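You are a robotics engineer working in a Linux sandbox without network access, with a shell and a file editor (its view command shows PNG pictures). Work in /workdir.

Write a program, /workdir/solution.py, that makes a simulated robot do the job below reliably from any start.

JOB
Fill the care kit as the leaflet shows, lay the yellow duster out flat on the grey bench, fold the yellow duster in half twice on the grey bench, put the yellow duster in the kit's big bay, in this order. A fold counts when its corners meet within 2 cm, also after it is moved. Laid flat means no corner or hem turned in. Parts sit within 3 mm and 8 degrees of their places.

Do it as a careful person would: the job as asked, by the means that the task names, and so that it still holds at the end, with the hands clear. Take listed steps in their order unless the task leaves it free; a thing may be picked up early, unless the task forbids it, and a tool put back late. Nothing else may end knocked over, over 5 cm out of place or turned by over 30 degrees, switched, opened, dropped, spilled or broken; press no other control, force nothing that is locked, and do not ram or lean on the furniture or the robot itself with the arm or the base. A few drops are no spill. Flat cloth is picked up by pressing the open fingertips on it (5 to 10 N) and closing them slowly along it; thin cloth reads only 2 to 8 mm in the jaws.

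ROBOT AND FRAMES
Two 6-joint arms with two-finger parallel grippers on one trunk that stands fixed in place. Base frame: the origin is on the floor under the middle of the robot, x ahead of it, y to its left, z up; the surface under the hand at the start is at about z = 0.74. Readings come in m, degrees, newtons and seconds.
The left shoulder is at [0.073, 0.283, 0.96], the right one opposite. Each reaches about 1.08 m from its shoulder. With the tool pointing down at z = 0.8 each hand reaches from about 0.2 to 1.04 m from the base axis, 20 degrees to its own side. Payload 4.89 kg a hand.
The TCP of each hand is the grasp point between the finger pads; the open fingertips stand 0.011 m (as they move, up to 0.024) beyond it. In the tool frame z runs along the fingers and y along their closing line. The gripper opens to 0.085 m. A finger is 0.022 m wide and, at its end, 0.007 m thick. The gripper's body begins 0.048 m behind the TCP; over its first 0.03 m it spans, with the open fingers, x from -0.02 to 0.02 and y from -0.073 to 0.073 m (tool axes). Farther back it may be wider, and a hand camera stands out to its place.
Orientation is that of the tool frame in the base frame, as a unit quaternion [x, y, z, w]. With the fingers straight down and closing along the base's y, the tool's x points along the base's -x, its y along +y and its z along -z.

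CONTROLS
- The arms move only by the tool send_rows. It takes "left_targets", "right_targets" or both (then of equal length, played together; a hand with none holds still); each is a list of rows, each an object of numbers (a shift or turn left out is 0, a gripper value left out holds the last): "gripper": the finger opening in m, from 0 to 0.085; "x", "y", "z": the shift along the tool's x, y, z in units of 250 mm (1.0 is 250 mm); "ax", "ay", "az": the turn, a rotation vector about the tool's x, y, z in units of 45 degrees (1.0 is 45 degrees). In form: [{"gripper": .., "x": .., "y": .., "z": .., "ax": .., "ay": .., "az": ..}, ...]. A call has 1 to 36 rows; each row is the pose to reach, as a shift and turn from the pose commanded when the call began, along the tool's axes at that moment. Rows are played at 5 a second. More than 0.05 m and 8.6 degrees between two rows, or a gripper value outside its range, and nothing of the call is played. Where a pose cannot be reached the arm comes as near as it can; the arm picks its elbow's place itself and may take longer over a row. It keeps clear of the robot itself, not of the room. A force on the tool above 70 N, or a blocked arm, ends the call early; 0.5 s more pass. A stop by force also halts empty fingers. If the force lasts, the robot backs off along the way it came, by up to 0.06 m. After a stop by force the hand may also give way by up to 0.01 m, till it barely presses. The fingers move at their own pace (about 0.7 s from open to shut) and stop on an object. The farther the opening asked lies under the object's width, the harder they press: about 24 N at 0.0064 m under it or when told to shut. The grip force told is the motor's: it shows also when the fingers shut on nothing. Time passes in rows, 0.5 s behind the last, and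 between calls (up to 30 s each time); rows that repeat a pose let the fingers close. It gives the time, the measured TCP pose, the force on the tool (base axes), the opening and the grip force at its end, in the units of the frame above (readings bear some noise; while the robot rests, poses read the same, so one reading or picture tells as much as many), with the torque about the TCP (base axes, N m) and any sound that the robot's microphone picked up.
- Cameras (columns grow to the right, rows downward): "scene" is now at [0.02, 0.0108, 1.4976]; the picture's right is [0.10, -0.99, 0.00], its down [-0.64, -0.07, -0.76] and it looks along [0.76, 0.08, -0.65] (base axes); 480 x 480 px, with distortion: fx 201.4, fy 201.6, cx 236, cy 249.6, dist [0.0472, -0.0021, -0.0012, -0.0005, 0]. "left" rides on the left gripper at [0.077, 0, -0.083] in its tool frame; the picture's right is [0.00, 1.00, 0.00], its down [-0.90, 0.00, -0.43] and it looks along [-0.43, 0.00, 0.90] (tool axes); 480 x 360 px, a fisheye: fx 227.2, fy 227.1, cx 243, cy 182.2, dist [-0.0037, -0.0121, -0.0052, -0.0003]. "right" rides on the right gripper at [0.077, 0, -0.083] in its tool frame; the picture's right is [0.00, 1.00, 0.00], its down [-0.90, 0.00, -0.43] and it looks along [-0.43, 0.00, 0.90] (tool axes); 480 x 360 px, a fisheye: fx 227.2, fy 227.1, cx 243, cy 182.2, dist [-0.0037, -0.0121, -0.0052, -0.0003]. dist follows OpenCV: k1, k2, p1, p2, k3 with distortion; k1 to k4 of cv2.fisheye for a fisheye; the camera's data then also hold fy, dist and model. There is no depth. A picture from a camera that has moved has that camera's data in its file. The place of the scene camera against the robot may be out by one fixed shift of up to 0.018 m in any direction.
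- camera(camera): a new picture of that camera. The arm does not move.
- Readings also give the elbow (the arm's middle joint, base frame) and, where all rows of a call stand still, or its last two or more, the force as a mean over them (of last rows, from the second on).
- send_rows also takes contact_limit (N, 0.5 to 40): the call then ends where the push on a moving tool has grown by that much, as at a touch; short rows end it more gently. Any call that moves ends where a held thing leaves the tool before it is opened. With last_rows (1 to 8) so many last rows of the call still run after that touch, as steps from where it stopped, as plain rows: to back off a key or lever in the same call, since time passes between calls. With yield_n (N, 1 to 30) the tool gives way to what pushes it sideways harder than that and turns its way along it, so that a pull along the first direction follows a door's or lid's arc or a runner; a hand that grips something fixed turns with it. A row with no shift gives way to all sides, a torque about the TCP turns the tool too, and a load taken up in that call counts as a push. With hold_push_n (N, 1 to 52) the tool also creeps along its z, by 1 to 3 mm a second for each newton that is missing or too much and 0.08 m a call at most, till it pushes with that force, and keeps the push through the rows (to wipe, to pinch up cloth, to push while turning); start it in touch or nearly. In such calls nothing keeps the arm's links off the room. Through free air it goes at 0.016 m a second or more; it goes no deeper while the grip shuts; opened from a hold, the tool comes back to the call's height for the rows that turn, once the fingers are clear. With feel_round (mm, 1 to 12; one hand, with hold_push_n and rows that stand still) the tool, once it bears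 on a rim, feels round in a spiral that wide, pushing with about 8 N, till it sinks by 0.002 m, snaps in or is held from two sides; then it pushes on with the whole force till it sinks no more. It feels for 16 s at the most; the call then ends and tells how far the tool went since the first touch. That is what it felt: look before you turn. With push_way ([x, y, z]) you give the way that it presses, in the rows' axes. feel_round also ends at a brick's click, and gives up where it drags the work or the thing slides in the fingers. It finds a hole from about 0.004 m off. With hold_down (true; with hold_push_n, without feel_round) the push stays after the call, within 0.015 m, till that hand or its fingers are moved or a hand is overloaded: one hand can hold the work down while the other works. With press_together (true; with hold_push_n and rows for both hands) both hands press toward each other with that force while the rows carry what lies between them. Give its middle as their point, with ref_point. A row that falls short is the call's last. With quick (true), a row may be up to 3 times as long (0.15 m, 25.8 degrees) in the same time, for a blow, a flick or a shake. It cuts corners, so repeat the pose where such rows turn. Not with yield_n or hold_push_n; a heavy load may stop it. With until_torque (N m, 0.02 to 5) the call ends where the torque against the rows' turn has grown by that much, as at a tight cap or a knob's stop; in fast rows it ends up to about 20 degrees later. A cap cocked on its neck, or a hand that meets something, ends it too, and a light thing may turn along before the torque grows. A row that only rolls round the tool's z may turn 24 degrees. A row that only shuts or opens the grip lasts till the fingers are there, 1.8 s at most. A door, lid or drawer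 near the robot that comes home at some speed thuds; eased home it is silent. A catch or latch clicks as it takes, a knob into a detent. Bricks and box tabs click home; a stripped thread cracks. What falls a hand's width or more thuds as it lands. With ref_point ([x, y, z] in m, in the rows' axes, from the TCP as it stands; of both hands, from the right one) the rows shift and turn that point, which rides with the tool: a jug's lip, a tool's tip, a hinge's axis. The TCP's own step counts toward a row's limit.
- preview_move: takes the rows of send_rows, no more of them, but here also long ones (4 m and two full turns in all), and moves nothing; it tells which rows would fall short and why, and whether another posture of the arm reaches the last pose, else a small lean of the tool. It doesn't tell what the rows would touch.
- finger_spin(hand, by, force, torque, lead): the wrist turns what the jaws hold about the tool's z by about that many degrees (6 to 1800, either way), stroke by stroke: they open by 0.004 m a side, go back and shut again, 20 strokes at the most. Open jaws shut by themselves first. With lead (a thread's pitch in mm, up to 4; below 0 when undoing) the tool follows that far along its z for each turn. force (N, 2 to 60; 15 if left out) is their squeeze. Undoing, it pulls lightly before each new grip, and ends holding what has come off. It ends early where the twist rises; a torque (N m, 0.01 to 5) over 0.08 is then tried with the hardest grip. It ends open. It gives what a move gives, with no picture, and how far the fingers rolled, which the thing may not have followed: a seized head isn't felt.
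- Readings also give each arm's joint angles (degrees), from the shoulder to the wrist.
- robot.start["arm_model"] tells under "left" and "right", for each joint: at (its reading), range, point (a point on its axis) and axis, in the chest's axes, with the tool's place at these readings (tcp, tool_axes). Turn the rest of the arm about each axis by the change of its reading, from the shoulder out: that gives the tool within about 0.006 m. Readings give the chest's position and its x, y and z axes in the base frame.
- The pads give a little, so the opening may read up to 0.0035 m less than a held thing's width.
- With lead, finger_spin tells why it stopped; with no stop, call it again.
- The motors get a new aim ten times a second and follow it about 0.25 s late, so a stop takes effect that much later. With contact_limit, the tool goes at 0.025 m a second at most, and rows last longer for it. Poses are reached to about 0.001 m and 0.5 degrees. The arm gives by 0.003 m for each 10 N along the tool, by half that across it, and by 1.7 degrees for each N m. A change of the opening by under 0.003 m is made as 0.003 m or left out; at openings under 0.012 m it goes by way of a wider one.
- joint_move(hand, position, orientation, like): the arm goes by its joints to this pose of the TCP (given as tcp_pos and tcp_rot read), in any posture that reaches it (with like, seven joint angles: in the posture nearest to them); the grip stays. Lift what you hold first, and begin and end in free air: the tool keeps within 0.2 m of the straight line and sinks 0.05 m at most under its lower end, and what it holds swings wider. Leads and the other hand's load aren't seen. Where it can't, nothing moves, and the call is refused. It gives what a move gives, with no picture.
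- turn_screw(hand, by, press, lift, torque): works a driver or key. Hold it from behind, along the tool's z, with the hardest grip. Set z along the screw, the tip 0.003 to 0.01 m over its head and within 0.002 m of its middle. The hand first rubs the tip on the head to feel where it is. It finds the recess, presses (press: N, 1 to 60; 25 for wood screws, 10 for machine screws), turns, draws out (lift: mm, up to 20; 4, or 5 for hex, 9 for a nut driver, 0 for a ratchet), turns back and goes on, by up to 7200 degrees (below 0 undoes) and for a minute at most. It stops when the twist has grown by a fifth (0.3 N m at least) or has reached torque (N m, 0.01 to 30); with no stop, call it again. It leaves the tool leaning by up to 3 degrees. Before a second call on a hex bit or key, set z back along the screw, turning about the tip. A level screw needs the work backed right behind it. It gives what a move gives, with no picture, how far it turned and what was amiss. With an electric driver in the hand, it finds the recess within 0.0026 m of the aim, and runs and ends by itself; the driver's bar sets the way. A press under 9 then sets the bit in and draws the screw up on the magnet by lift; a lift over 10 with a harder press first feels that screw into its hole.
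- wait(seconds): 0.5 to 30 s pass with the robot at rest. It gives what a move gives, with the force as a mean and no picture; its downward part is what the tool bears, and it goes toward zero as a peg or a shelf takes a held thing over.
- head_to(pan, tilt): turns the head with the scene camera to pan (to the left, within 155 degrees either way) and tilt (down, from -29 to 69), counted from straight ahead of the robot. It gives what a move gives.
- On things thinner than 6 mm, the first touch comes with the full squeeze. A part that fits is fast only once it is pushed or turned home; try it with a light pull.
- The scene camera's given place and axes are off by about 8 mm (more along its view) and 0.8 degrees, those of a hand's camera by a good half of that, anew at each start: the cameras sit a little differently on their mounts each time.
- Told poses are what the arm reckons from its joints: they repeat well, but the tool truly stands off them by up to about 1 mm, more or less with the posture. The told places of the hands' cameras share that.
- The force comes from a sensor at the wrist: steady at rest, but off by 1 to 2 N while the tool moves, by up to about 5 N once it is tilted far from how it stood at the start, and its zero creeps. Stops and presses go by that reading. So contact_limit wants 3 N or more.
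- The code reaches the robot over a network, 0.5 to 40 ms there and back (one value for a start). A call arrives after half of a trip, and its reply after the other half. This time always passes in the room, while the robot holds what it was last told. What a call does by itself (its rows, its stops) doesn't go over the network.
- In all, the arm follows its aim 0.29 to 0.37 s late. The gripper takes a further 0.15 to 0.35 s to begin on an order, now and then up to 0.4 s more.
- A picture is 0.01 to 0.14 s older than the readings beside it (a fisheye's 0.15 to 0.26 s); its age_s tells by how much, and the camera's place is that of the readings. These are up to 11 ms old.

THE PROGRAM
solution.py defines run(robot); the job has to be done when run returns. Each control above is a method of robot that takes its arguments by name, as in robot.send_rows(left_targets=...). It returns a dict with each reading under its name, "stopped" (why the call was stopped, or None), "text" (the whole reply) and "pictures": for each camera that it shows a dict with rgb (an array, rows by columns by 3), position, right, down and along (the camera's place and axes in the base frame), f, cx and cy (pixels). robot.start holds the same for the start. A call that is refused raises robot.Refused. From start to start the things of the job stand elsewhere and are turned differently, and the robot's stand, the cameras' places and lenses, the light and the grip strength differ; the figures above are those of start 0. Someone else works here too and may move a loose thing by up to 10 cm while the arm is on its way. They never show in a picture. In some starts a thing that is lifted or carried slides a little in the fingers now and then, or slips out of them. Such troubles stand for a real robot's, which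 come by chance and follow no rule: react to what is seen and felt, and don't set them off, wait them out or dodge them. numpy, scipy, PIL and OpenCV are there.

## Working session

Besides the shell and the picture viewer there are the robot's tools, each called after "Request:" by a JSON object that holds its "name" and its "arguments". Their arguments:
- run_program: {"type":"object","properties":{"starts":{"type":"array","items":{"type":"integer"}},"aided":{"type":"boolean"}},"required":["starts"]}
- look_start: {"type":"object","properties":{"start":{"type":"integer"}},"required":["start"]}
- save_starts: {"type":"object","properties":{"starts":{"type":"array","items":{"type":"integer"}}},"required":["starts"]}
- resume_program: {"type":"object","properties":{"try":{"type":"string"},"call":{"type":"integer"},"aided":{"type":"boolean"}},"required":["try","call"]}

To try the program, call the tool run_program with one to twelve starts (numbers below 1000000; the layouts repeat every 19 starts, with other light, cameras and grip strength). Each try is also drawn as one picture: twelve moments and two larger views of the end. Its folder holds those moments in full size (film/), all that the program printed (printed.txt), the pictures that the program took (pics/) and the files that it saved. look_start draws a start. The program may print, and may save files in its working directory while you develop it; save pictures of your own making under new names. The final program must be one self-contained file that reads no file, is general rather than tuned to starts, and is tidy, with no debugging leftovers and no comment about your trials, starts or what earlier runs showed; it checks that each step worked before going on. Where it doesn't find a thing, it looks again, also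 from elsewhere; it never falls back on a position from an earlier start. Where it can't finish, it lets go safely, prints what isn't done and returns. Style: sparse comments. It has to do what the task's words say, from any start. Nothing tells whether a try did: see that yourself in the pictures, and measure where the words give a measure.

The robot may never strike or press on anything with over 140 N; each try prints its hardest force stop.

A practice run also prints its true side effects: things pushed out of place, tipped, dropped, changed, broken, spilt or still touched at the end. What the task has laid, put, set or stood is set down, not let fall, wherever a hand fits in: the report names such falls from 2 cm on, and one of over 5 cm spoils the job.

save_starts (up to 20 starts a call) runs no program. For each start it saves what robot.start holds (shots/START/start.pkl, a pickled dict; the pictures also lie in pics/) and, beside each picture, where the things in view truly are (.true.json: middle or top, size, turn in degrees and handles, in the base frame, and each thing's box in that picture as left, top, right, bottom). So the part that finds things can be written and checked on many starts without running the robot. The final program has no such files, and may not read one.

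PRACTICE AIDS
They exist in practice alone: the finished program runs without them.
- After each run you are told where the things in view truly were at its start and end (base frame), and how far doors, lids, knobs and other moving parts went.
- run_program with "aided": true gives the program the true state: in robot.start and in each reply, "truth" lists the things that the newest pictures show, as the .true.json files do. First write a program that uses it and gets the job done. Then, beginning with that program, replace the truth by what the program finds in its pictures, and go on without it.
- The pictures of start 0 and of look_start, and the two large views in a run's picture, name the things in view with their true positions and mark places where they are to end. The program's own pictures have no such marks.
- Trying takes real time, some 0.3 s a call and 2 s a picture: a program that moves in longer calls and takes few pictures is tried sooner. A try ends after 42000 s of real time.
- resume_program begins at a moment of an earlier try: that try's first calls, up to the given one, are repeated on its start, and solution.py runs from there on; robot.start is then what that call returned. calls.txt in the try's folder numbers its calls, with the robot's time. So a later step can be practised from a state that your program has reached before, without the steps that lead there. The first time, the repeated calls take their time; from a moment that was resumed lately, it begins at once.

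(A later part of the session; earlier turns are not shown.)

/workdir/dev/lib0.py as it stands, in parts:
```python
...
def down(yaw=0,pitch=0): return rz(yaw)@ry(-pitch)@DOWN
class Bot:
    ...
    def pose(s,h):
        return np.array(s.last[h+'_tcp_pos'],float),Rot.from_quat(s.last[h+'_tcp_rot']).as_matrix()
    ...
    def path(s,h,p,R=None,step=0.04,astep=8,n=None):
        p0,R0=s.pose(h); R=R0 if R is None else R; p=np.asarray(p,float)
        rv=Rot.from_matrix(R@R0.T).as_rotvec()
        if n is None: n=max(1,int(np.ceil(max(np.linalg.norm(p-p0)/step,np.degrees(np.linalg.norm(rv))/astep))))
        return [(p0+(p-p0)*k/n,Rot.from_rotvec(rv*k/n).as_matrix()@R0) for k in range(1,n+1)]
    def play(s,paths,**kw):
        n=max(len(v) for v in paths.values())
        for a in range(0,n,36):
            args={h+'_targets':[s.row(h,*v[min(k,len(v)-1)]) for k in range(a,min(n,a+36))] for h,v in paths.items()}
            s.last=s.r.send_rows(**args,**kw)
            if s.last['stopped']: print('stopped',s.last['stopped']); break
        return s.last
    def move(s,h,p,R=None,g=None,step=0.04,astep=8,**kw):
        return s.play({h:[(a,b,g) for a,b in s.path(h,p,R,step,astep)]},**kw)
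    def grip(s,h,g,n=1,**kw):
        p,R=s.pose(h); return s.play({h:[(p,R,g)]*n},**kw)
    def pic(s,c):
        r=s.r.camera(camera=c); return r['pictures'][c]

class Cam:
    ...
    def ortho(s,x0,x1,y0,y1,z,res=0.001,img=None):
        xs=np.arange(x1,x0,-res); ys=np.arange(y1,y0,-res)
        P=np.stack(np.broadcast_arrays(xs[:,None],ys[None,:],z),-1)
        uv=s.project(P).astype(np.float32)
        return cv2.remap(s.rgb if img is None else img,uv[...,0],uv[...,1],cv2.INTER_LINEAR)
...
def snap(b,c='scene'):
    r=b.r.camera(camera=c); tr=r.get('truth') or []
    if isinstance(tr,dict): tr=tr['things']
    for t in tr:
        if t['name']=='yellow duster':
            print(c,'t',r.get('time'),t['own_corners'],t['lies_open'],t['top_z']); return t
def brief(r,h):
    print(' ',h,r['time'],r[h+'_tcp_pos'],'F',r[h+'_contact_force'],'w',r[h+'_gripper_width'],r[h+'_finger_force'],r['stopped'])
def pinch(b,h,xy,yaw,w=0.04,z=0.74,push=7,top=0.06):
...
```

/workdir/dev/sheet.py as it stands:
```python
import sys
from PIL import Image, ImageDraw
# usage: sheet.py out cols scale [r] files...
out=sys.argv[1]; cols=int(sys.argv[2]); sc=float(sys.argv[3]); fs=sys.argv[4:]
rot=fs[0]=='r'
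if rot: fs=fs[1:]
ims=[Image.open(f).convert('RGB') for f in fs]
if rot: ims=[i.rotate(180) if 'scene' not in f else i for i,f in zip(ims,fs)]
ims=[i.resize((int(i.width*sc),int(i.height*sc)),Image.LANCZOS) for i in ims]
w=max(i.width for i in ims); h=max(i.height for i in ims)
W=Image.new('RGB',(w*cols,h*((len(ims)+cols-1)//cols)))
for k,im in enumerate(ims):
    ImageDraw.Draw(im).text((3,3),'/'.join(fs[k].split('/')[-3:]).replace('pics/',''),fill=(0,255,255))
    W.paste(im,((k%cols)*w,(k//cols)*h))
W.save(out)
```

View /workdir/dev/a.png

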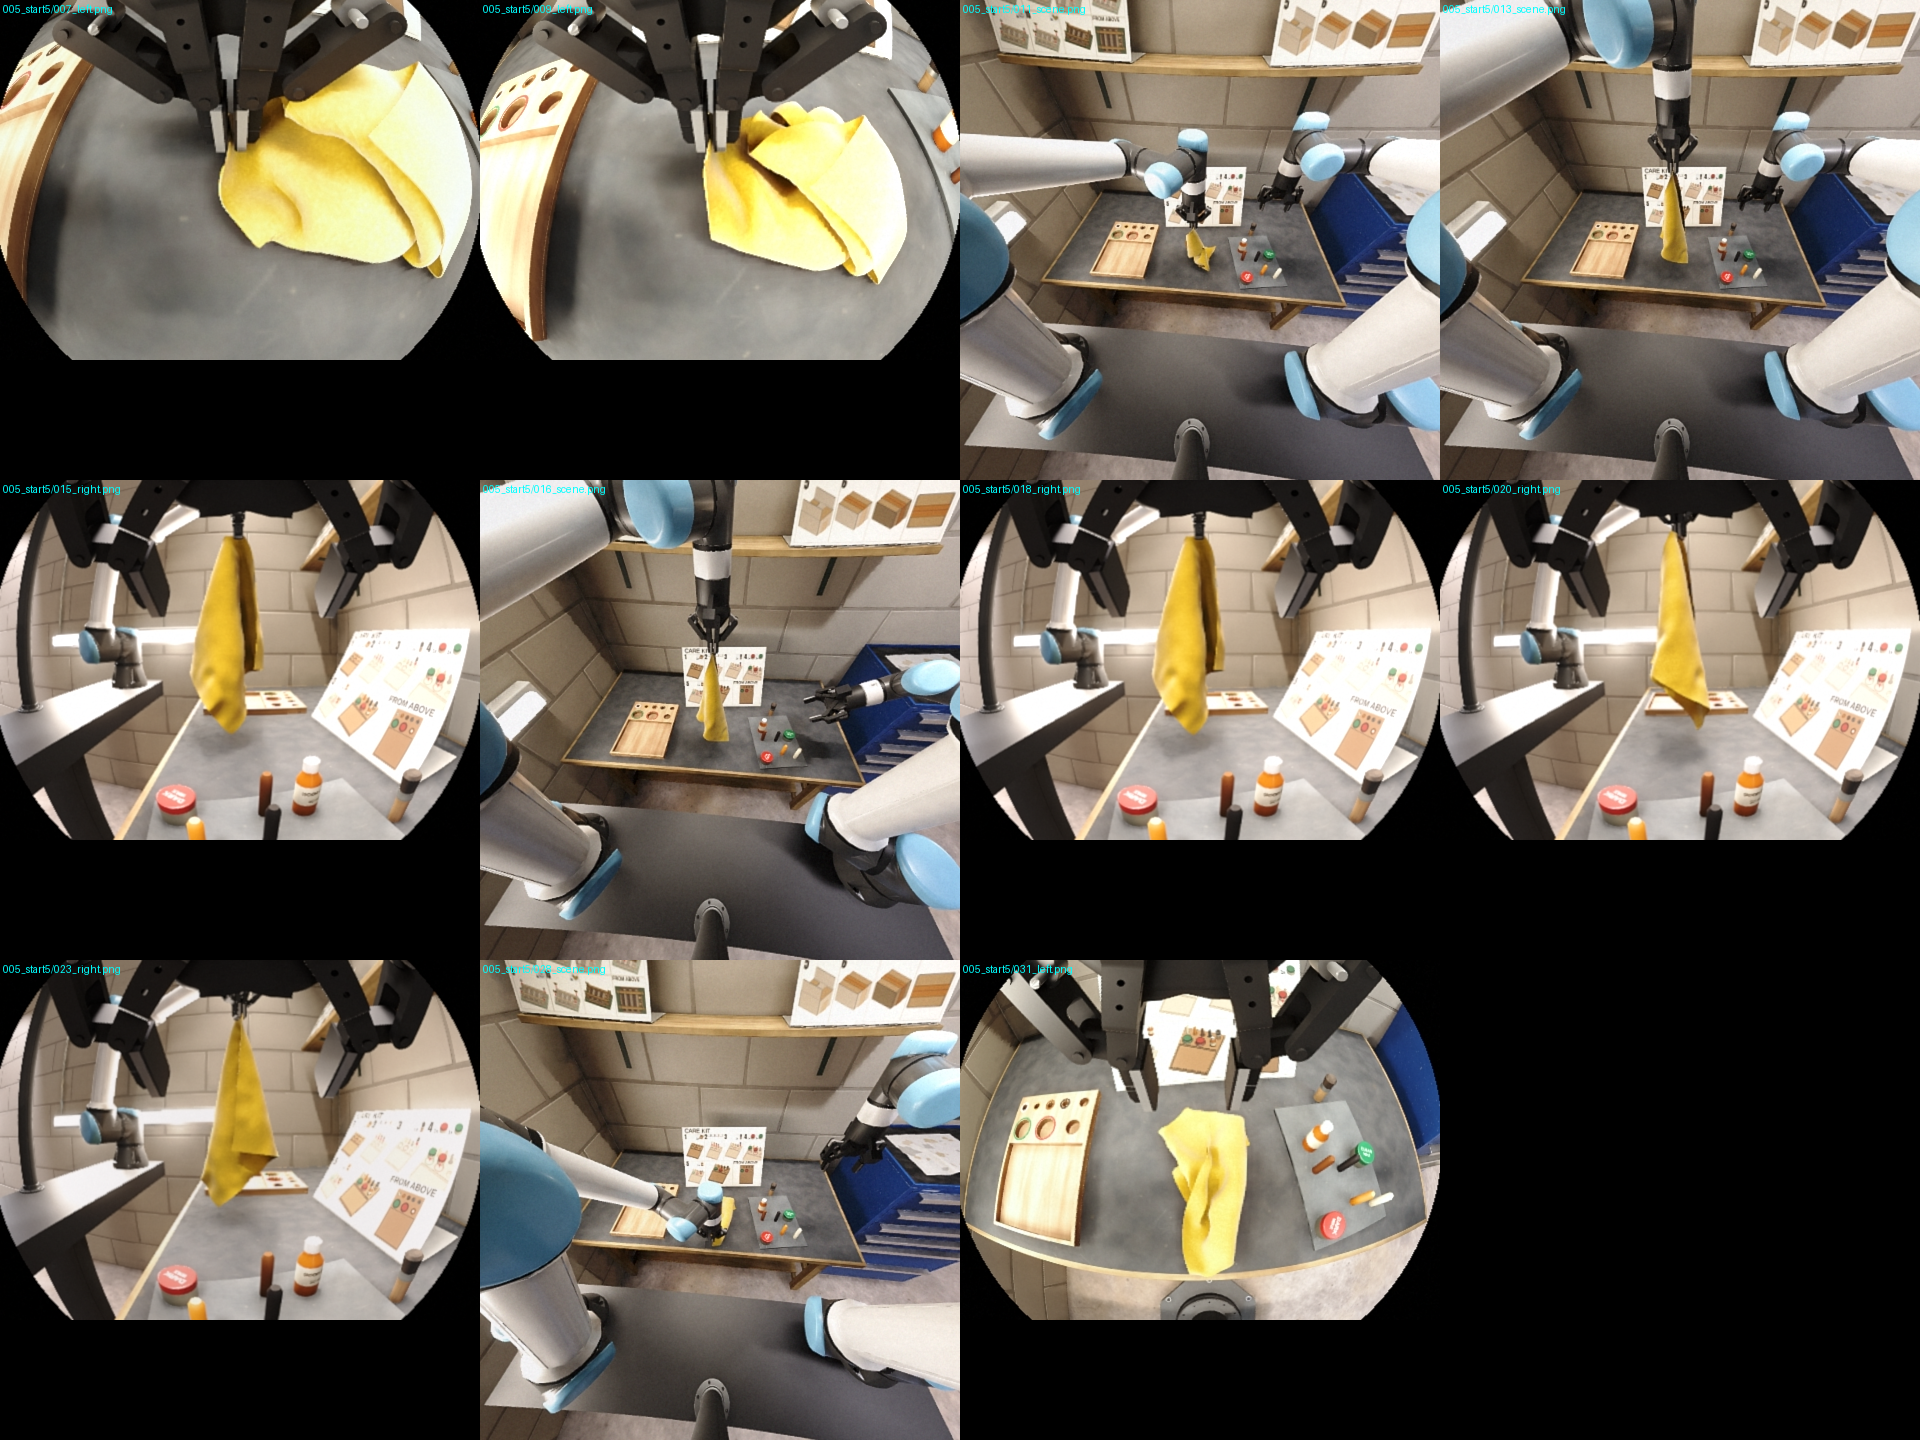

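```bash
cd /workdir; cat >> dev/lib0.py <<'E'
def yellow(rgb):
    f=cv2.GaussianBlur(rgb.astype(np.float32),(0,0),0.6); r,g,b=f[...,0],f[...,1],f[...,2]
    return ((g-b>0.22*g+8)&(g-b>0.66*(r-b))&(r>0.85*g)).astype(np.uint8)
def cloth_top(c,x0,x1,y0,y1,z=0.745,res=0.001):
    m=c.ortho(x0,x1,y0,y1,z,res,yellow(c.rgb)*255)>127
    m=cv2.morphologyEx(m.astype(np.uint8),cv2.MORPH_OPEN,np.ones((5,5)))
    cs,_=cv2.findContours(m,cv2.RETR_EXTERNAL,cv2.CHAIN_APPROX_NONE)
    k=max(cs,key=cv2.contourArea)[:,0].astype(float)
    return np.stack([x1-k[:,1]*res,y1-k[:,0]*res],1)
def both(b,l,r,step=0.04,astep=8,**kw):
    n=max(len(b.path('left',*l[:2],step,astep)),len(b.path('right',*r[:2],step,astep)))
    return b.play({'left':b.path('left',*l[:2],n=n),'right':b.path('right',*r[:2],n=n)},**kw)
E
cat > solution.py <<'E'
import sys,os,time,pickle
sys.path.insert(0,'/workdir/dev')
from lib0 import *
def run(robot):
    b=Bot(robot)
    t0=time.time(); print('start',time.strftime('%X'))
    T={t['name']:t for t in robot.start['truth']}
    bx,by,_=T['grey bench']['top']
    box=(bx-0.36,bx+0.05,by-0.21,by+0.2)
    d=snap(b); c=np.array(d['own_corners'][3])
    m=np.array(d['centre']); u=(m-c)[:2]; u/=np.linalg.norm(u)
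    b.move('right',[bx-0.15,by-0.45,1.1],down())
    pinch(b,'left',c[:2]+u*0.012,0)
    x=bx-0.2
    p,R=b.pose('left')
    b.move('left',[p[0],p[1],1.22])
    b.move('left',[x,by-0.19,1.21]); snap(b)
    b.play({'left':[([x,by-0.19+0.44*s,1.21-0.40*(0.6*s+0.4*s*s)],R) for s in np.linspace(0,1,22)[1:]]}); d=snap(b)
    A=b.pose('left')[0]
    b.move('right',[x+0.03,by-0.08,1.05],down()); cam=Cam(b.pic('right'))
    k=cloth_top(cam,*box); r=np.linalg.norm(k-A[:2],axis=1); tip=k[r.argmax()]; print('tip',tip,r.max())
    near=k[np.abs(np.linalg.norm(k-tip,axis=1)-0.07)<0.003]; P=near[np.linalg.norm(near-A[:2],axis=1).argmax()]
    cen=k[np.linalg.norm(k-P,axis=1)<0.06].mean(0); u=(cen-P)/np.linalg.norm(cen-P); P=P+u*0.01; print('P',P)
    pinch(b,'right',P,0); snap(b,'right')
    P=b.pose('right')[0]; D=np.linalg.norm(P-A)-0.0; print('D',D)
    both(b,([x,by+D/2,1.1],down()),([x,by-D/2,1.1],down())); snap(b); brief(b.last,'left'); brief(b.last,'right')
    for i in range(3):
        D+=0.015
        both(b,([x,by+D/2,1.1],down()),([x,by-D/2,1.1],down())); print(D); brief(b.last,'left'); brief(b.last,'right')
        if abs(b.last['left_contact_force'][1]-b.last['right_contact_force'][1])>4: break
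    snap(b)
    D-=0.01
    both(b,([bx-0.03,by+D/2,1.04],down()),([bx-0.03,by-D/2,1.04],down())); snap(b)
    both(b,([bx-0.33,by+D/2,0.79],down()),([bx-0.33,by-D/2,0.79],down()),step=0.025); snap(b)
    b.grip('right',0.04); b.move('right',[bx-0.33,by-D/2,0.9]); b.move('right',[x+0.03,by-0.08,1.05],down()); snap(b,'right')
    print(time.time()-t0,time.strftime('%X'))
E
```

```text
(no output)
```

Request:
{"name": "run_program", "arguments": {"starts": [5,2,0,8], "aided": true}}

```text
start 5: the program ran to its end; ended at 58 s after 32 calls; force stops 0; side effects: duster is still touched; picture: runs/006_start5/film.png
truly, at the start (base frame, m): green wax tin middle [0.552, -0.305, 0.766], turned -106.0 degrees; red wax tin middle [0.419, -0.189, 0.766], turned 151.0 degrees; oil bottle middle [0.587, -0.181, 0.79], turned 21.0 degrees; cream filler stick middle [0.447, -0.321, 0.783], turned -81.0 degrees; orange filler stick middle [0.459, -0.265, 0.783], turned -81.0 degrees; brown filler stick middle [0.532, -0.183, 0.783], turned -81.0 degrees; black filler stick middle [0.531, -0.245, 0.783], turned -81.0 degrees; round wax brush middle [0.71, -0.241, 0.78], turned -5.0 degrees; yellow duster middle [0.524, 0.035, 0.764], its own corners [[0.578, 0.054, 0.741], [0.593, -0.029, 0.741], [0.506, 0.065, 0.807], [0.545, 0.136, 0.741]], 20% lying open; grey bench top [0.695, 0.06, 0.74], turned -90.0 degrees; kit's big bay top [0.494, 0.385, 0.746], turned -90.0 degrees; polish parts board middle [0.541, -0.244, 0.744], turned -81.0 degrees; care kit tray middle [0.555, 0.385, 0.751], turned -90.0 degrees; care kit leaflet middle [0.842, 0.028, 0.873], turned -84.0 degrees
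truly, at the end (base frame, m): green wax tin middle [0.552, -0.305, 0.766], turned -106.0 degrees; red wax tin middle [0.419, -0.189, 0.766], turned 151.0 degrees; oil bottle middle [0.587, -0.181, 0.79], turned 21.0 degrees; cream filler stick middle [0.447, -0.321, 0.783], turned -81.0 degrees; orange filler stick middle [0.459, -0.265, 0.783], turned -81.0 degrees; brown filler stick middle [0.532, -0.183, 0.783], turned -81.0 degrees; black filler stick middle [0.531, -0.245, 0.783], turned -81.0 degrees; round wax brush middle [0.71, -0.241, 0.78], turned -5.0 degrees; yellow duster middle [0.396, 0.069, 0.741], its own corners [[0.438, 0.035, 0.741], [0.384, -0.149, 0.741], [0.587, 0.091, 0.741], [0.365, 0.249, 0.765]], 68% lying open; grey bench top [0.695, 0.06, 0.74], turned -90.0 degrees; kit's big bay top [0.494, 0.385, 0.746], turned -90.0 degrees; care kit tray middle [0.555, 0.385, 0.751], turned -90.0 degrees; polish parts board middle [0.541, -0.244, 0.744], turned -81.0 degrees; care kit leaflet middle [0.842, 0.028, 0.873], turned -84.0 degrees
tact_force: [-1.7, -0.2, 7.8]
left_mean force: [-1.06, -1.21, 7.08]
left_moment: [0.02, -0.02, 0.0]
scene t None [[0.485, -0.106, 0.92], [0.459, -0.221, 0.786], [0.512, -0.188, 0.909], [0.496, -0.13, 1.184]] 0.15 1.198
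scene t None [[0.427, 0.188, 0.741], [0.558, -0.069, 0.741], [0.551, 0.135, 0.745], [0.493, 0.312, 0.786]] 0.38 0.801
tip [ 0.555 -0.075] 0.39142542073810177
P [ 0.51396546 -0.02916955]
stopped stopped in row 5 (right hand): the force on the tool changed by as much as was asked; the commanded pose now lies on the row's line, as far along as the tool got
  right 33.2 [0.515, -0.0289, 0.7642] F [-0.3, -0.3, 2.4] w 0.04 0.0 stopped in row 5 (right hand): the force on the tool changed by as much as was asked; the commanded pose now lies on the row's line, as far along as the tool got
  right 42.5 [0.5149, -0.0279, 0.7657] F [-0.8, 1.3, 7.1] w 0.0032 2.5 None
time: 42.5
left_tcp_pos: [0.4927, 0.311, 0.8117]
left_tcp_rot: [-0.006, 1.0, 0.0, 0.0]
left_contact_force: [0.1, -0.8, 0.4]
left_mean force: [-0.07, -0.71, 0.33]
left_moment: [0.07, 0.0, 0.02]
left_gr
right t None [[0.423, 0.182, 0.741], [0.55, -0.067, 0.741], [0.551, 0.135, 0.744], [0.493, 0.312, 0.787]] 0.38 0.801
D 0.3431560723635821
scene t None [[0.457, 0.022, 0.899], [0.506, -0.153, 1.054], [0.533, 0.066, 0.846], [0.495, 0.232, 1.075]] 0.28 1.089
  left 45.0 [0.4943, 0.2317, 1.1001] F [0.2, 0.0, -0.3] w 0.0023 22.6 None
  right 45.0 [0.4933, -0.1122, 1.097] F [-0.2, 0.7, -0.8] w 0.0023 22.6 None
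0.3581560723635821
  left 46.0 [0.4954, 0.2389, 1.0994] F [-0.4, -0.8, -0.2] w 0.0023 23.6 None
  right 46.0 [0.4947, -0.1188, 1.1003] F [0.0, 1.6, -0.5] w 0.0023 22.6 None
0.3731560723635821
  left 46.9 [0.4952, 0.2467, 1.1008] F [-0.3, -1.7, -0.1] w 0.0023 23.0 None
  right 46.9 [0.4952, -0.1263, 1.1004] F [-0.2, 1.5, -0.7] w 0.0023 22.6 None
0.3881560723635821
  left 47.7 [0.4944, 0.2532, 1.0993] F [0.2, -3.2, -0.5] w 0.0023 22.6 None
  right 47.7 [0.4946, -0.1336, 1.099] F [-0.3, 3.5, -0.1] w 0.0023 22.9 None
scene t None [[0.432, 0.023, 0.938], [0.51, -0.167, 1.046], [0.545, 0.06, 0.879], [0.495, 0.254, 1.074]] 0.4 1.088
scene t None [[0.589, 0.024, 0.874], [0.68, -0.165, 0.989], [0.736, 0.062, 0.82], [0.666, 0.251, 1.014]] 0.41 1.03
scene t None [[0.447, 0.026, 0.741], [0.4, -0.159, 0.741], [0.584, 0.075, 0.741], [0.364, 0.249, 0.765]] 0.67 0.78
right t None [[0.438, 0.035, 0.741], [0.384, -0.149, 0.741], [0.587, 0.091, 0.741], [0.365, 0.249, 0.765]] 0.68 0.78
230.44167947769165 19:02:52

start 2: the program ran to its end; ended at 53 s after 32 calls; force stops 0; side effects: duster is still touched; picture: runs/006_start2/film.png
truly, at the start (base frame, m): green wax tin middle [0.511, -0.24, 0.766], turned 22.0 degrees; red wax tin middle [0.444, -0.337, 0.764], turned 176.0 degrees; oil bottle middle [0.732, -0.236, 0.79], turned -5.0 degrees; cream filler stick middle [0.514, -0.383, 0.783], turned -76.0 degrees; orange filler stick middle [0.52, -0.326, 0.783], turned -76.0 degrees; brown filler stick middle [0.586, -0.238, 0.783], turned -76.0 degrees; black filler stick middle [0.591, -0.3, 0.783], turned -76.0 degrees; round wax brush middle [0.699, -0.319, 0.788], turned 16.0 degrees; yellow duster middle [0.604, -0.014, 0.762], its own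 corners [[0.658, 0.052, 0.741], [0.701, -0.037, 0.741], [0.585, 0.015, 0.797], [0.57, 0.09, 0.741]], 20% lying open; grey bench top [0.745, 0.01, 0.74], turned -90.0 degrees; kit's big bay top [0.544, 0.335, 0.746], turned -90.0 degrees; polish parts board middle [0.601, -0.298, 0.744], turned -76.0 degrees; care kit tray middle [0.605, 0.335, 0.751], turned -90.0 degrees; care kit leaflet middle [0.915, 0.045, 0.873], turned -95.0 degrees
truly, at the end (base frame, m): green wax tin middle [0.511, -0.24, 0.766], turned 22.0 degrees; red wax tin middle [0.444, -0.337, 0.764], turned 176.0 degrees; oil bottle middle [0.732, -0.236, 0.79], turned -5.0 degrees; cream filler stick middle [0.514, -0.383, 0.783], turned -76.0 degrees; orange filler stick middle [0.52, -0.326, 0.783], turned -76.0 degrees; brown filler stick middle [0.586, -0.238, 0.783], turned -76.0 degrees; black filler stick middle [0.591, -0.3, 0.783], turned -76.0 degrees; round wax brush middle [0.699, -0.319, 0.788], turned 16.0 degrees; yellow duster middle [0.549, 0.172, 0.761], its own corners [[0.592, 0.174, 0.748], [0.542, 0.055, 0.741], [0.685, 0.28, 0.764], [0.411, 0.208, 0.76]], 41% lying open; grey bench top [0.745, 0.01, 0.74], turned -90.0 degrees; kit's big bay top [0.544, 0.335, 0.746], turned -90.0 degrees; care kit tray middle [0.605, 0.335, 0.751], turned -90.0 degrees; polish parts board middle [0.601, -0.298, 0.744], turned -76.0 degrees; care kit leaflet middle [0.915, 0.045, 0.873], turned -95.0 degrees
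: [0.0, 1.0, -0.004, 0.004]
left_contact_force: [-1.0, -1.5, 7.2]
left_mean force: [-0.74, -1.33, 7.04]
left_moment: [-0.01, -0.01, 0.01]

scene t None [[0.454, -0.148, 0.92], [0.537, -0.186, 0.77], [0.559, -0.278, 0.934], [0.54, -0.173, 1.176]] 0.15 1.192
scene t None [[0.52, 0.101, 0.741], [0.556, -0.105, 0.741], [0.625, 0.159, 0.741], [0.543, 0.268, 0.784]] 0.48 0.8
tip [ 0.532 -0.107] 0.36865464868898645
P [ 0.4749158 -0.075777 ]
stopped stopped in row 4 (right hand): the force on the tool changed by as much as was asked; the commanded pose now lies on the row's line, as far along as the tool got
  right 28.7 [0.4751, -0.0756, 0.764] F [-0.4, -0.2, 1.6] w 0.04 0.1 stopped in row 4 (right hand): the force on the tool changed by as much as was asked; the commanded pose now lies on the row's line, as far along as the tool got
  right 37.6 [0.4749, -0.0755, 0.7657] F [0.6, -0.3, 7.2] w 0.0 9.7 None
time: 37.6
left_tcp_pos: [0.5456, 0.2609, 0.8142]
left_tcp_rot: [0.0, 1.0, -0.002, 0.003]
left_contact_force: [-0.1, -0.5, 0.2]
left_mean force: [-0.12, -0.42, 0.48]
left_moment: [0.02, -0.01, -0.02]

right t None [[0.519, 0.099, 0.741], [0.543, -0.073, 0.776], [0.625, 0.157, 0.741], [0.543, 0.267, 0.784]] 0.47 0.8
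D 0.3476725614712786
scene t None [[0.544, 0.253, 0.821], [0.551, 0.051, 0.741], [0.545, 0.258, 0.82], [0.542, 0.19, 1.07]] 0.22 1.086
  left 40.1 [0.5448, 0.184, 1.1] F [-0.2, -0.3, -0.5] w 0.002 35.6 None
  right 40.1 [0.546, -0.1631, 1.0975] F [0.0, -0.1, 0.0] w 0.0 9.2 None
0.36267256147127863
  left 41.0 [0.5448, 0.1911, 1.0998] F [-0.3, -1.1, -0.2] w 0.002 35.4 None
  right 41.0 [0.5452, -0.1715, 1.0998] F [-0.6, 0.3, 0.3] w 0.0 9.7 None
0.37767256147127864
  left 41.9 [0.5449, 0.1984, 1.0998] F [-0.3, -0.7, -0.2] w 0.002 35.8 None
  right 41.9 [0.5448, -0.1789, 1.0996] F [0.2, -0.1, 0.4] w 0.0 9.8 None
0.39267256147127866
  left 42.8 [0.5456, 0.2068, 1.1001] F [0.0, -0.3, 0.2] w 0.002 35.8 None
  right 42.8 [0.5453, -0.1859, 1.1012] F [-0.4, 0.3, 0.2] w 0.0 9.6 None
scene t None [[0.541, 0.281, 0.82], [0.55, 0.052, 0.741], [0.551, 0.29, 0.821], [0.542, 0.213, 1.07]] 0.25 1.086
scene t None [[0.666, 0.208, 0.748], [0.592, 0.062, 0.741], [0.793, 0.272, 0.765], [0.712, 0.208, 1.011]] 0.26 1.027
scene t None [[0.592, 0.174, 0.748], [0.542, 0.055, 0.741], [0.685, 0.28, 0.764], [0.41, 0.207, 0.76]] 0.41 0.803
right t None [[0.592, 0.174, 0.748], [0.542, 0.055, 0.741], [0.685, 0.28, 0.764], [0.411, 0.208, 0.76]] 0.41 0.803
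204.41373705863953 19:02:26

start 0: the program ran to its end; ended at 55 s after 32 calls; force stops 0; side effects: duster is still touched; picture: runs/006_start0/film.png
truly, at the start (base frame, m): green wax tin middle [0.777, -0.27, 0.766], turned -60.0 degrees; red wax tin middle [0.543, -0.267, 0.763], turned 161.0 degrees; oil bottle middle [0.93, -0.247, 0.757], turned -87.0 degrees; cream filler stick middle [0.602, -0.271, 0.783], turned -89.0 degrees; orange filler stick middle [0.621, -0.216, 0.783], turned -89.0 degrees; brown filler stick middle [0.704, -0.144, 0.783], turned -89.0 degrees; black filler stick middle [0.696, -0.206, 0.783], turned -89.0 degrees; round wax brush middle [0.75, -0.182, 0.788], turned -178.0 degrees; yellow duster middle [0.71, 0.117, 0.761], its own corners [[0.76, 0.178, 0.741], [0.799, 0.079, 0.741], [0.659, 0.146, 0.762], [0.68, 0.21, 0.741]], 20% lying open; grey bench top [0.845, 0.11, 0.74], turned -90.0 degrees; kit's big bay top [0.644, 0.435, 0.746], turned -90.0 degrees; polish parts board middle [0.706, -0.206, 0.744], turned -89.0 degrees; care kit tray middle [0.705, 0.435, 0.751], turned -90.0 degrees
truly, at the end (base frame, m): green wax tin middle [0.777, -0.27, 0.766], turned -60.0 degrees; red wax tin middle [0.543, -0.267, 0.763], turned 161.0 degrees; oil bottle middle [0.93, -0.247, 0.757], turned -87.0 degrees; cream filler stick middle [0.602, -0.271, 0.783], turned -89.0 degrees; orange filler stick middle [0.621, -0.216, 0.783], turned -89.0 degrees; brown filler stick middle [0.704, -0.144, 0.783], turned -89.0 degrees; black filler stick middle [0.696, -0.206, 0.783], turned -89.0 degrees; round wax brush middle [0.75, -0.182, 0.788], turned -178.0 degrees; yellow duster middle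 [0.558, 0.112, 0.748], its own corners [[0.704, 0.036, 0.741], [0.509, -0.084, 0.741], [0.66, 0.188, 0.743], [0.531, 0.301, 0.745]], 50% lying open; grey bench top [0.845, 0.11, 0.74], turned -90.0 degrees; kit's big bay top [0.644, 0.435, 0.746], turned -90.0 degrees; care kit tray middle [0.705, 0.435, 0.751], turned -90.0 degrees; polish parts board middle [0.706, -0.206, 0.744], turned -89.0 degrees
, 0.002]
left_contact_force: [1.5, 0.1, 7.1]
left_mean force: [1.07, -0.25, 6.96]
left_moment: [-0.1, 0.0, -0.01]
lef
scene t None [[0.656, -0.148, 0.89], [0.682, -0.174, 0.835], [0.668, -0.059, 1.005], [0.664, -0.04, 1.163]] 0.15 1.201
scene t None [[0.61, 0.168, 0.741], [0.678, 0.03, 0.746], [0.621, 0.306, 0.743], [0.659, 0.361, 0.747]] 0.43 0.806
tip [0.683 0.04 ] 0.32342371588985247
P [0.73094116 0.10080979]
stopped stopped in row 5 (right hand): the force on the tool changed by as much as was asked; the commanded pose now lies on the row's line, as far along as the tool got
  right 31.6 [0.7316, 0.1004, 0.7638] F [-0.3, 0.8, 1.5] w 0.0404 0.4 stopped in row 5 (right hand): the force on the tool changed by as much as was asked; the commanded pose now lies on the row's line, as far along as the tool got
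  right 39.9 [0.7316, 0.1014, 0.765] F [0.4, 2.4, 7.1] w 0.0048 4.2 None
time: 39.9
left_tcp_pos: [0.6444, 0.3611, 0.8136]
left_tcp_rot: [0.001, 1.0, -0.001, 0.001]
left_contact_force: [0.3, 0.4, 0.5]
left_mean force: [0.36, 0.43, 0.33]
left_moment: [-0.08, 0.04, 0.01]
lef
right t None [[0.61, 0.168, 0.741], [0.695, 0.039, 0.744], [0.621, 0.306, 0.743], [0.659, 0.361, 0.747]] 0.42 0.806
D 0.2782402379239926
scene t None [[0.623, 0.021, 0.89], [0.621, -0.076, 1.035], [0.647, 0.198, 0.899], [0.661, 0.278, 1.039]] 0.28 1.092
  left 42.5 [0.6449, 0.2494, 1.0993] F [0.1, 0.5, -0.3] w 0.002 23.8 None
  right 42.5 [0.6459, -0.0296, 1.097] F [0.2, 0.7, -0.7] w 0.0024 23.5 None
0.2932402379239926
  left 43.4 [0.645, 0.2558, 1.1009] F [-0.1, 0.0, 0.5] w 0.002 24.2 None
  right 43.4 [0.6444, -0.0359, 1.0997] F [0.2, 0.2, -0.6] w 0.0024 23.9 None
0.30824023792399263
  left 44.3 [0.6453, 0.2641, 1.0998] F [1.0, 0.4, 0.2] w 0.002 23.9 None
  right 44.3 [0.6454, -0.0442, 1.1006] F [-0.7, 0.5, -0.4] w 0.0024 24.0 None
0.32324023792399265
  left 45.2 [0.6445, 0.2718, 1.0997] F [0.5, -1.2, 0.2] w 0.002 23.6 None
  right 45.2 [0.6452, -0.0516, 1.0995] F [0.1, 1.5, -0.3] w 0.0024 23.4 None
scene t None [[0.657, 0.029, 0.896], [0.605, -0.089, 1.031], [0.635, 0.192, 0.908], [0.66, 0.299, 1.038]] 0.22 1.092
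scene t None [[0.817, 0.025, 0.833], [0.777, -0.088, 0.974], [0.82, 0.192, 0.847], [0.831, 0.293, 0.978]] 0.23 1.033
scene t None [[0.704, 0.036, 0.741], [0.507, -0.083, 0.741], [0.66, 0.188, 0.743], [0.532, 0.3, 0.745]] 0.48 0.782
right t None [[0.704, 0.036, 0.741], [0.509, -0.084, 0.741], [0.66, 0.188, 0.743], [0.531, 0.301, 0.745]] 0.5 0.782
221.14667773246765 19:02:43

start 8: the program crashed; ended at 23 s after 17 calls; force stops 0; side effects: duster is still touched; picture: runs/006_start8/film.png
truly, at the start (base frame, m): green wax tin middle [0.798, -0.36, 0.766], turned 40.0 degrees; red wax tin middle [0.526, -0.306, 0.766], turned -83.0 degrees; oil bottle middle [0.595, -0.259, 0.79], turned -162.0 degrees; cream filler stick middle [0.571, -0.386, 0.783], turned -88.0 degrees; orange filler stick middle [0.588, -0.331, 0.783], turned -88.0 degrees; brown filler stick middle [0.671, -0.258, 0.783], turned -88.0 degrees; black filler stick middle [0.663, -0.32, 0.783], turned -88.0 degrees; round wax brush middle [0.492, -0.362, 0.78], turned 65.0 degrees; yellow duster middle [0.574, 0.037, 0.761], its own corners [[0.627, 0.062, 0.741], [0.672, -0.006, 0.741], [0.542, 0.08, 0.784], [0.516, 0.113, 0.741]], 20% lying open; grey bench top [0.795, 0.01, 0.74], turned -90.0 degrees; kit's big bay top [0.594, 0.335, 0.746], turned -90.0 degrees; polish parts board middle [0.673, -0.32, 0.744], turned -88.0 degrees; care kit tray middle [0.655, 0.335, 0.751], turned -90.0 degrees
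truly, at the end (base frame, m): green wax tin middle [0.798, -0.36, 0.766], turned 40.0 degrees; red wax tin middle [0.526, -0.306, 0.766], turned -83.0 degrees; oil bottle middle [0.595, -0.259, 0.79], turned -162.0 degrees; cream filler stick middle [0.571, -0.386, 0.783], turned -88.0 degrees; orange filler stick middle [0.588, -0.331, 0.783], turned -88.0 degrees; brown filler stick middle [0.671, -0.258, 0.783], turned -88.0 degrees; black filler stick middle [0.663, -0.32, 0.783], turned -88.0 degrees; round wax brush middle [0.492, -0.362, 0.78], turned 65.0 degrees; yellow duster middle [0.591, -0.146, 1.03], its own corners [[0.571, -0.119, 0.881], [0.544, -0.152, 0.854], [0.651, -0.099, 1.058], [0.515, -0.144, 1.161]], 11% lying open; grey bench top [0.795, 0.01, 0.74], turned -90.0 degrees; kit's big bay top [0.594, 0.335, 0.746], turned -90.0 degrees; polish parts board middle [0.673, -0.32, 0.744], turned -88.0 degrees; care kit leaflet middle [0.943, -0.018, 0.873], turned -89.0 degrees
start 18:59:02
scene t None [[0.627, 0.062, 0.741], [0.672, -0.006, 0.741], [0.542, 0.08, 0.784], [0.516, 0.113, 0.741]] 0.2 0.804
stopped stopped in row 4 (left hand): the force on the tool changed by as much as was asked; the commanded pose now lies on the row's line, as far along as the tool got
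  left 6.9 [0.5234, 0.1028, 0.7665] F [-0.1, 0.7, 2.6] w 0.0405 0.2 stopped in row 4 (left hand): the force on the tool changed by as much as was asked; the commanded pose now lies on the row's line, as far along as the tool got
  left 11.4 [0.5235, 0.1026, 0.7675] F [0.2, -1.5, 6.4] w 0.0032 35.0 None
time: 11.4
left_tcp_pos: [0.5235, 0.1026, 0.7675]
left_tcp_rot: [0.0, 1.0, -0.003, 0.004]
left_contact_force: [0.2, -1.5, 6.4]
left_mean force: [-0.06, -1.35, 6.83]
left_moment: [-0.13, 0.02, 0.02]
le
scene t None [[0.554, -0.135, 0.885], [0.555, -0.136, 0.884], [0.649, -0.23, 1.101], [0.516, -0.131, 1.163]] 0.1 1.201
scene t None [[0.57, -0.147, 0.88], [0.519, -0.169, 0.877], [0.646, -0.238, 1.095], [0.519, -0.137, 1.157]] 0.1 1.196
tip [ 0.642 -0.173] 0.06266234914204868
P [ 0.57638581 -0.18009649]
Traceback (most recent call last):
  File "solution.py", line 24, in run
    pinch(b,'right',P,0); snap(b,'right')
    ~~~~~^^^^^^^^^^^^^^^
  File "/workdir/dev/lib0.py", line 100, in pinch
    r=b.move(h,[xy[0],xy[1],z+0.01],R,w,step=0.004,contact_limit=4); brief(r,h)
  File "/workdir/dev/lib0.py", line 32, in move
    return s.play({h:[(a,b,g) for a,b in s.path(h,p,R,step,astep)]},**kw)
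           ~~~~~~^^^^^^^^^^^^^^^^^^^^^^^^^^^^^^^^^^^^^^^^^^^^^^^^^^^^^^^^
  File "/workdir/dev/lib0.py", line 28, in play
    s.last=s.r.send_rows(**args,**kw)
           ~~~~~~~~~~~~~^^^^^^^^^^^^^
Refused: row 1 steps farther than a row can; nothing moved
```

```bash
cd /workdir; for s in 5 2 0 8; do P=runs/006_start$s/pics; ls $P | grep png | tr '\n' ' '; echo; done; grep -i stopped runs/006_start8/printed.txt | cut -c1-300; python3 dev/sheet.py dev/a.png 3 1.2 r $(ls runs/006_start{5,2,0}/pics/*right.png | grep -v 000_)
```

```text
000_left.png 000_right.png 000_scene.png 001_scene.png 012_scene.png 014_scene.png 016_right.png 023_right.png 025_scene.png 029_scene.png 031_scene.png 033_scene.png 037_right.png 
000_left.png 000_right.png 000_scene.png 001_scene.png 012_scene.png 014_scene.png 016_right.png 023_right.png 025_scene.png 029_scene.png 031_scene.png 033_scene.png 037_right.png 
000_left.png 000_right.png 000_scene.png 001_scene.png 012_scene.png 014_scene.png 016_right.png 023_right.png 025_scene.png 029_scene.png 031_scene.png 033_scene.png 037_right.png 
000_left.png 000_right.png 000_scene.png 001_scene.png 012_scene.png 014_scene.png 016_right.png 
stopped stopped in row 4 (left hand): the force on the tool changed by as much as was asked; the commanded pose now lies on the row's line, as far along as the tool got
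  left 6.9 [0.5234, 0.1028, 0.7665] F [-0.1, 0.7, 2.6] w 0.0405 0.2 stopped in row 4 (left hand): the force on the tool changed by as much as was asked; the commanded pose now lies on the row's line, as far along as the tool got
```

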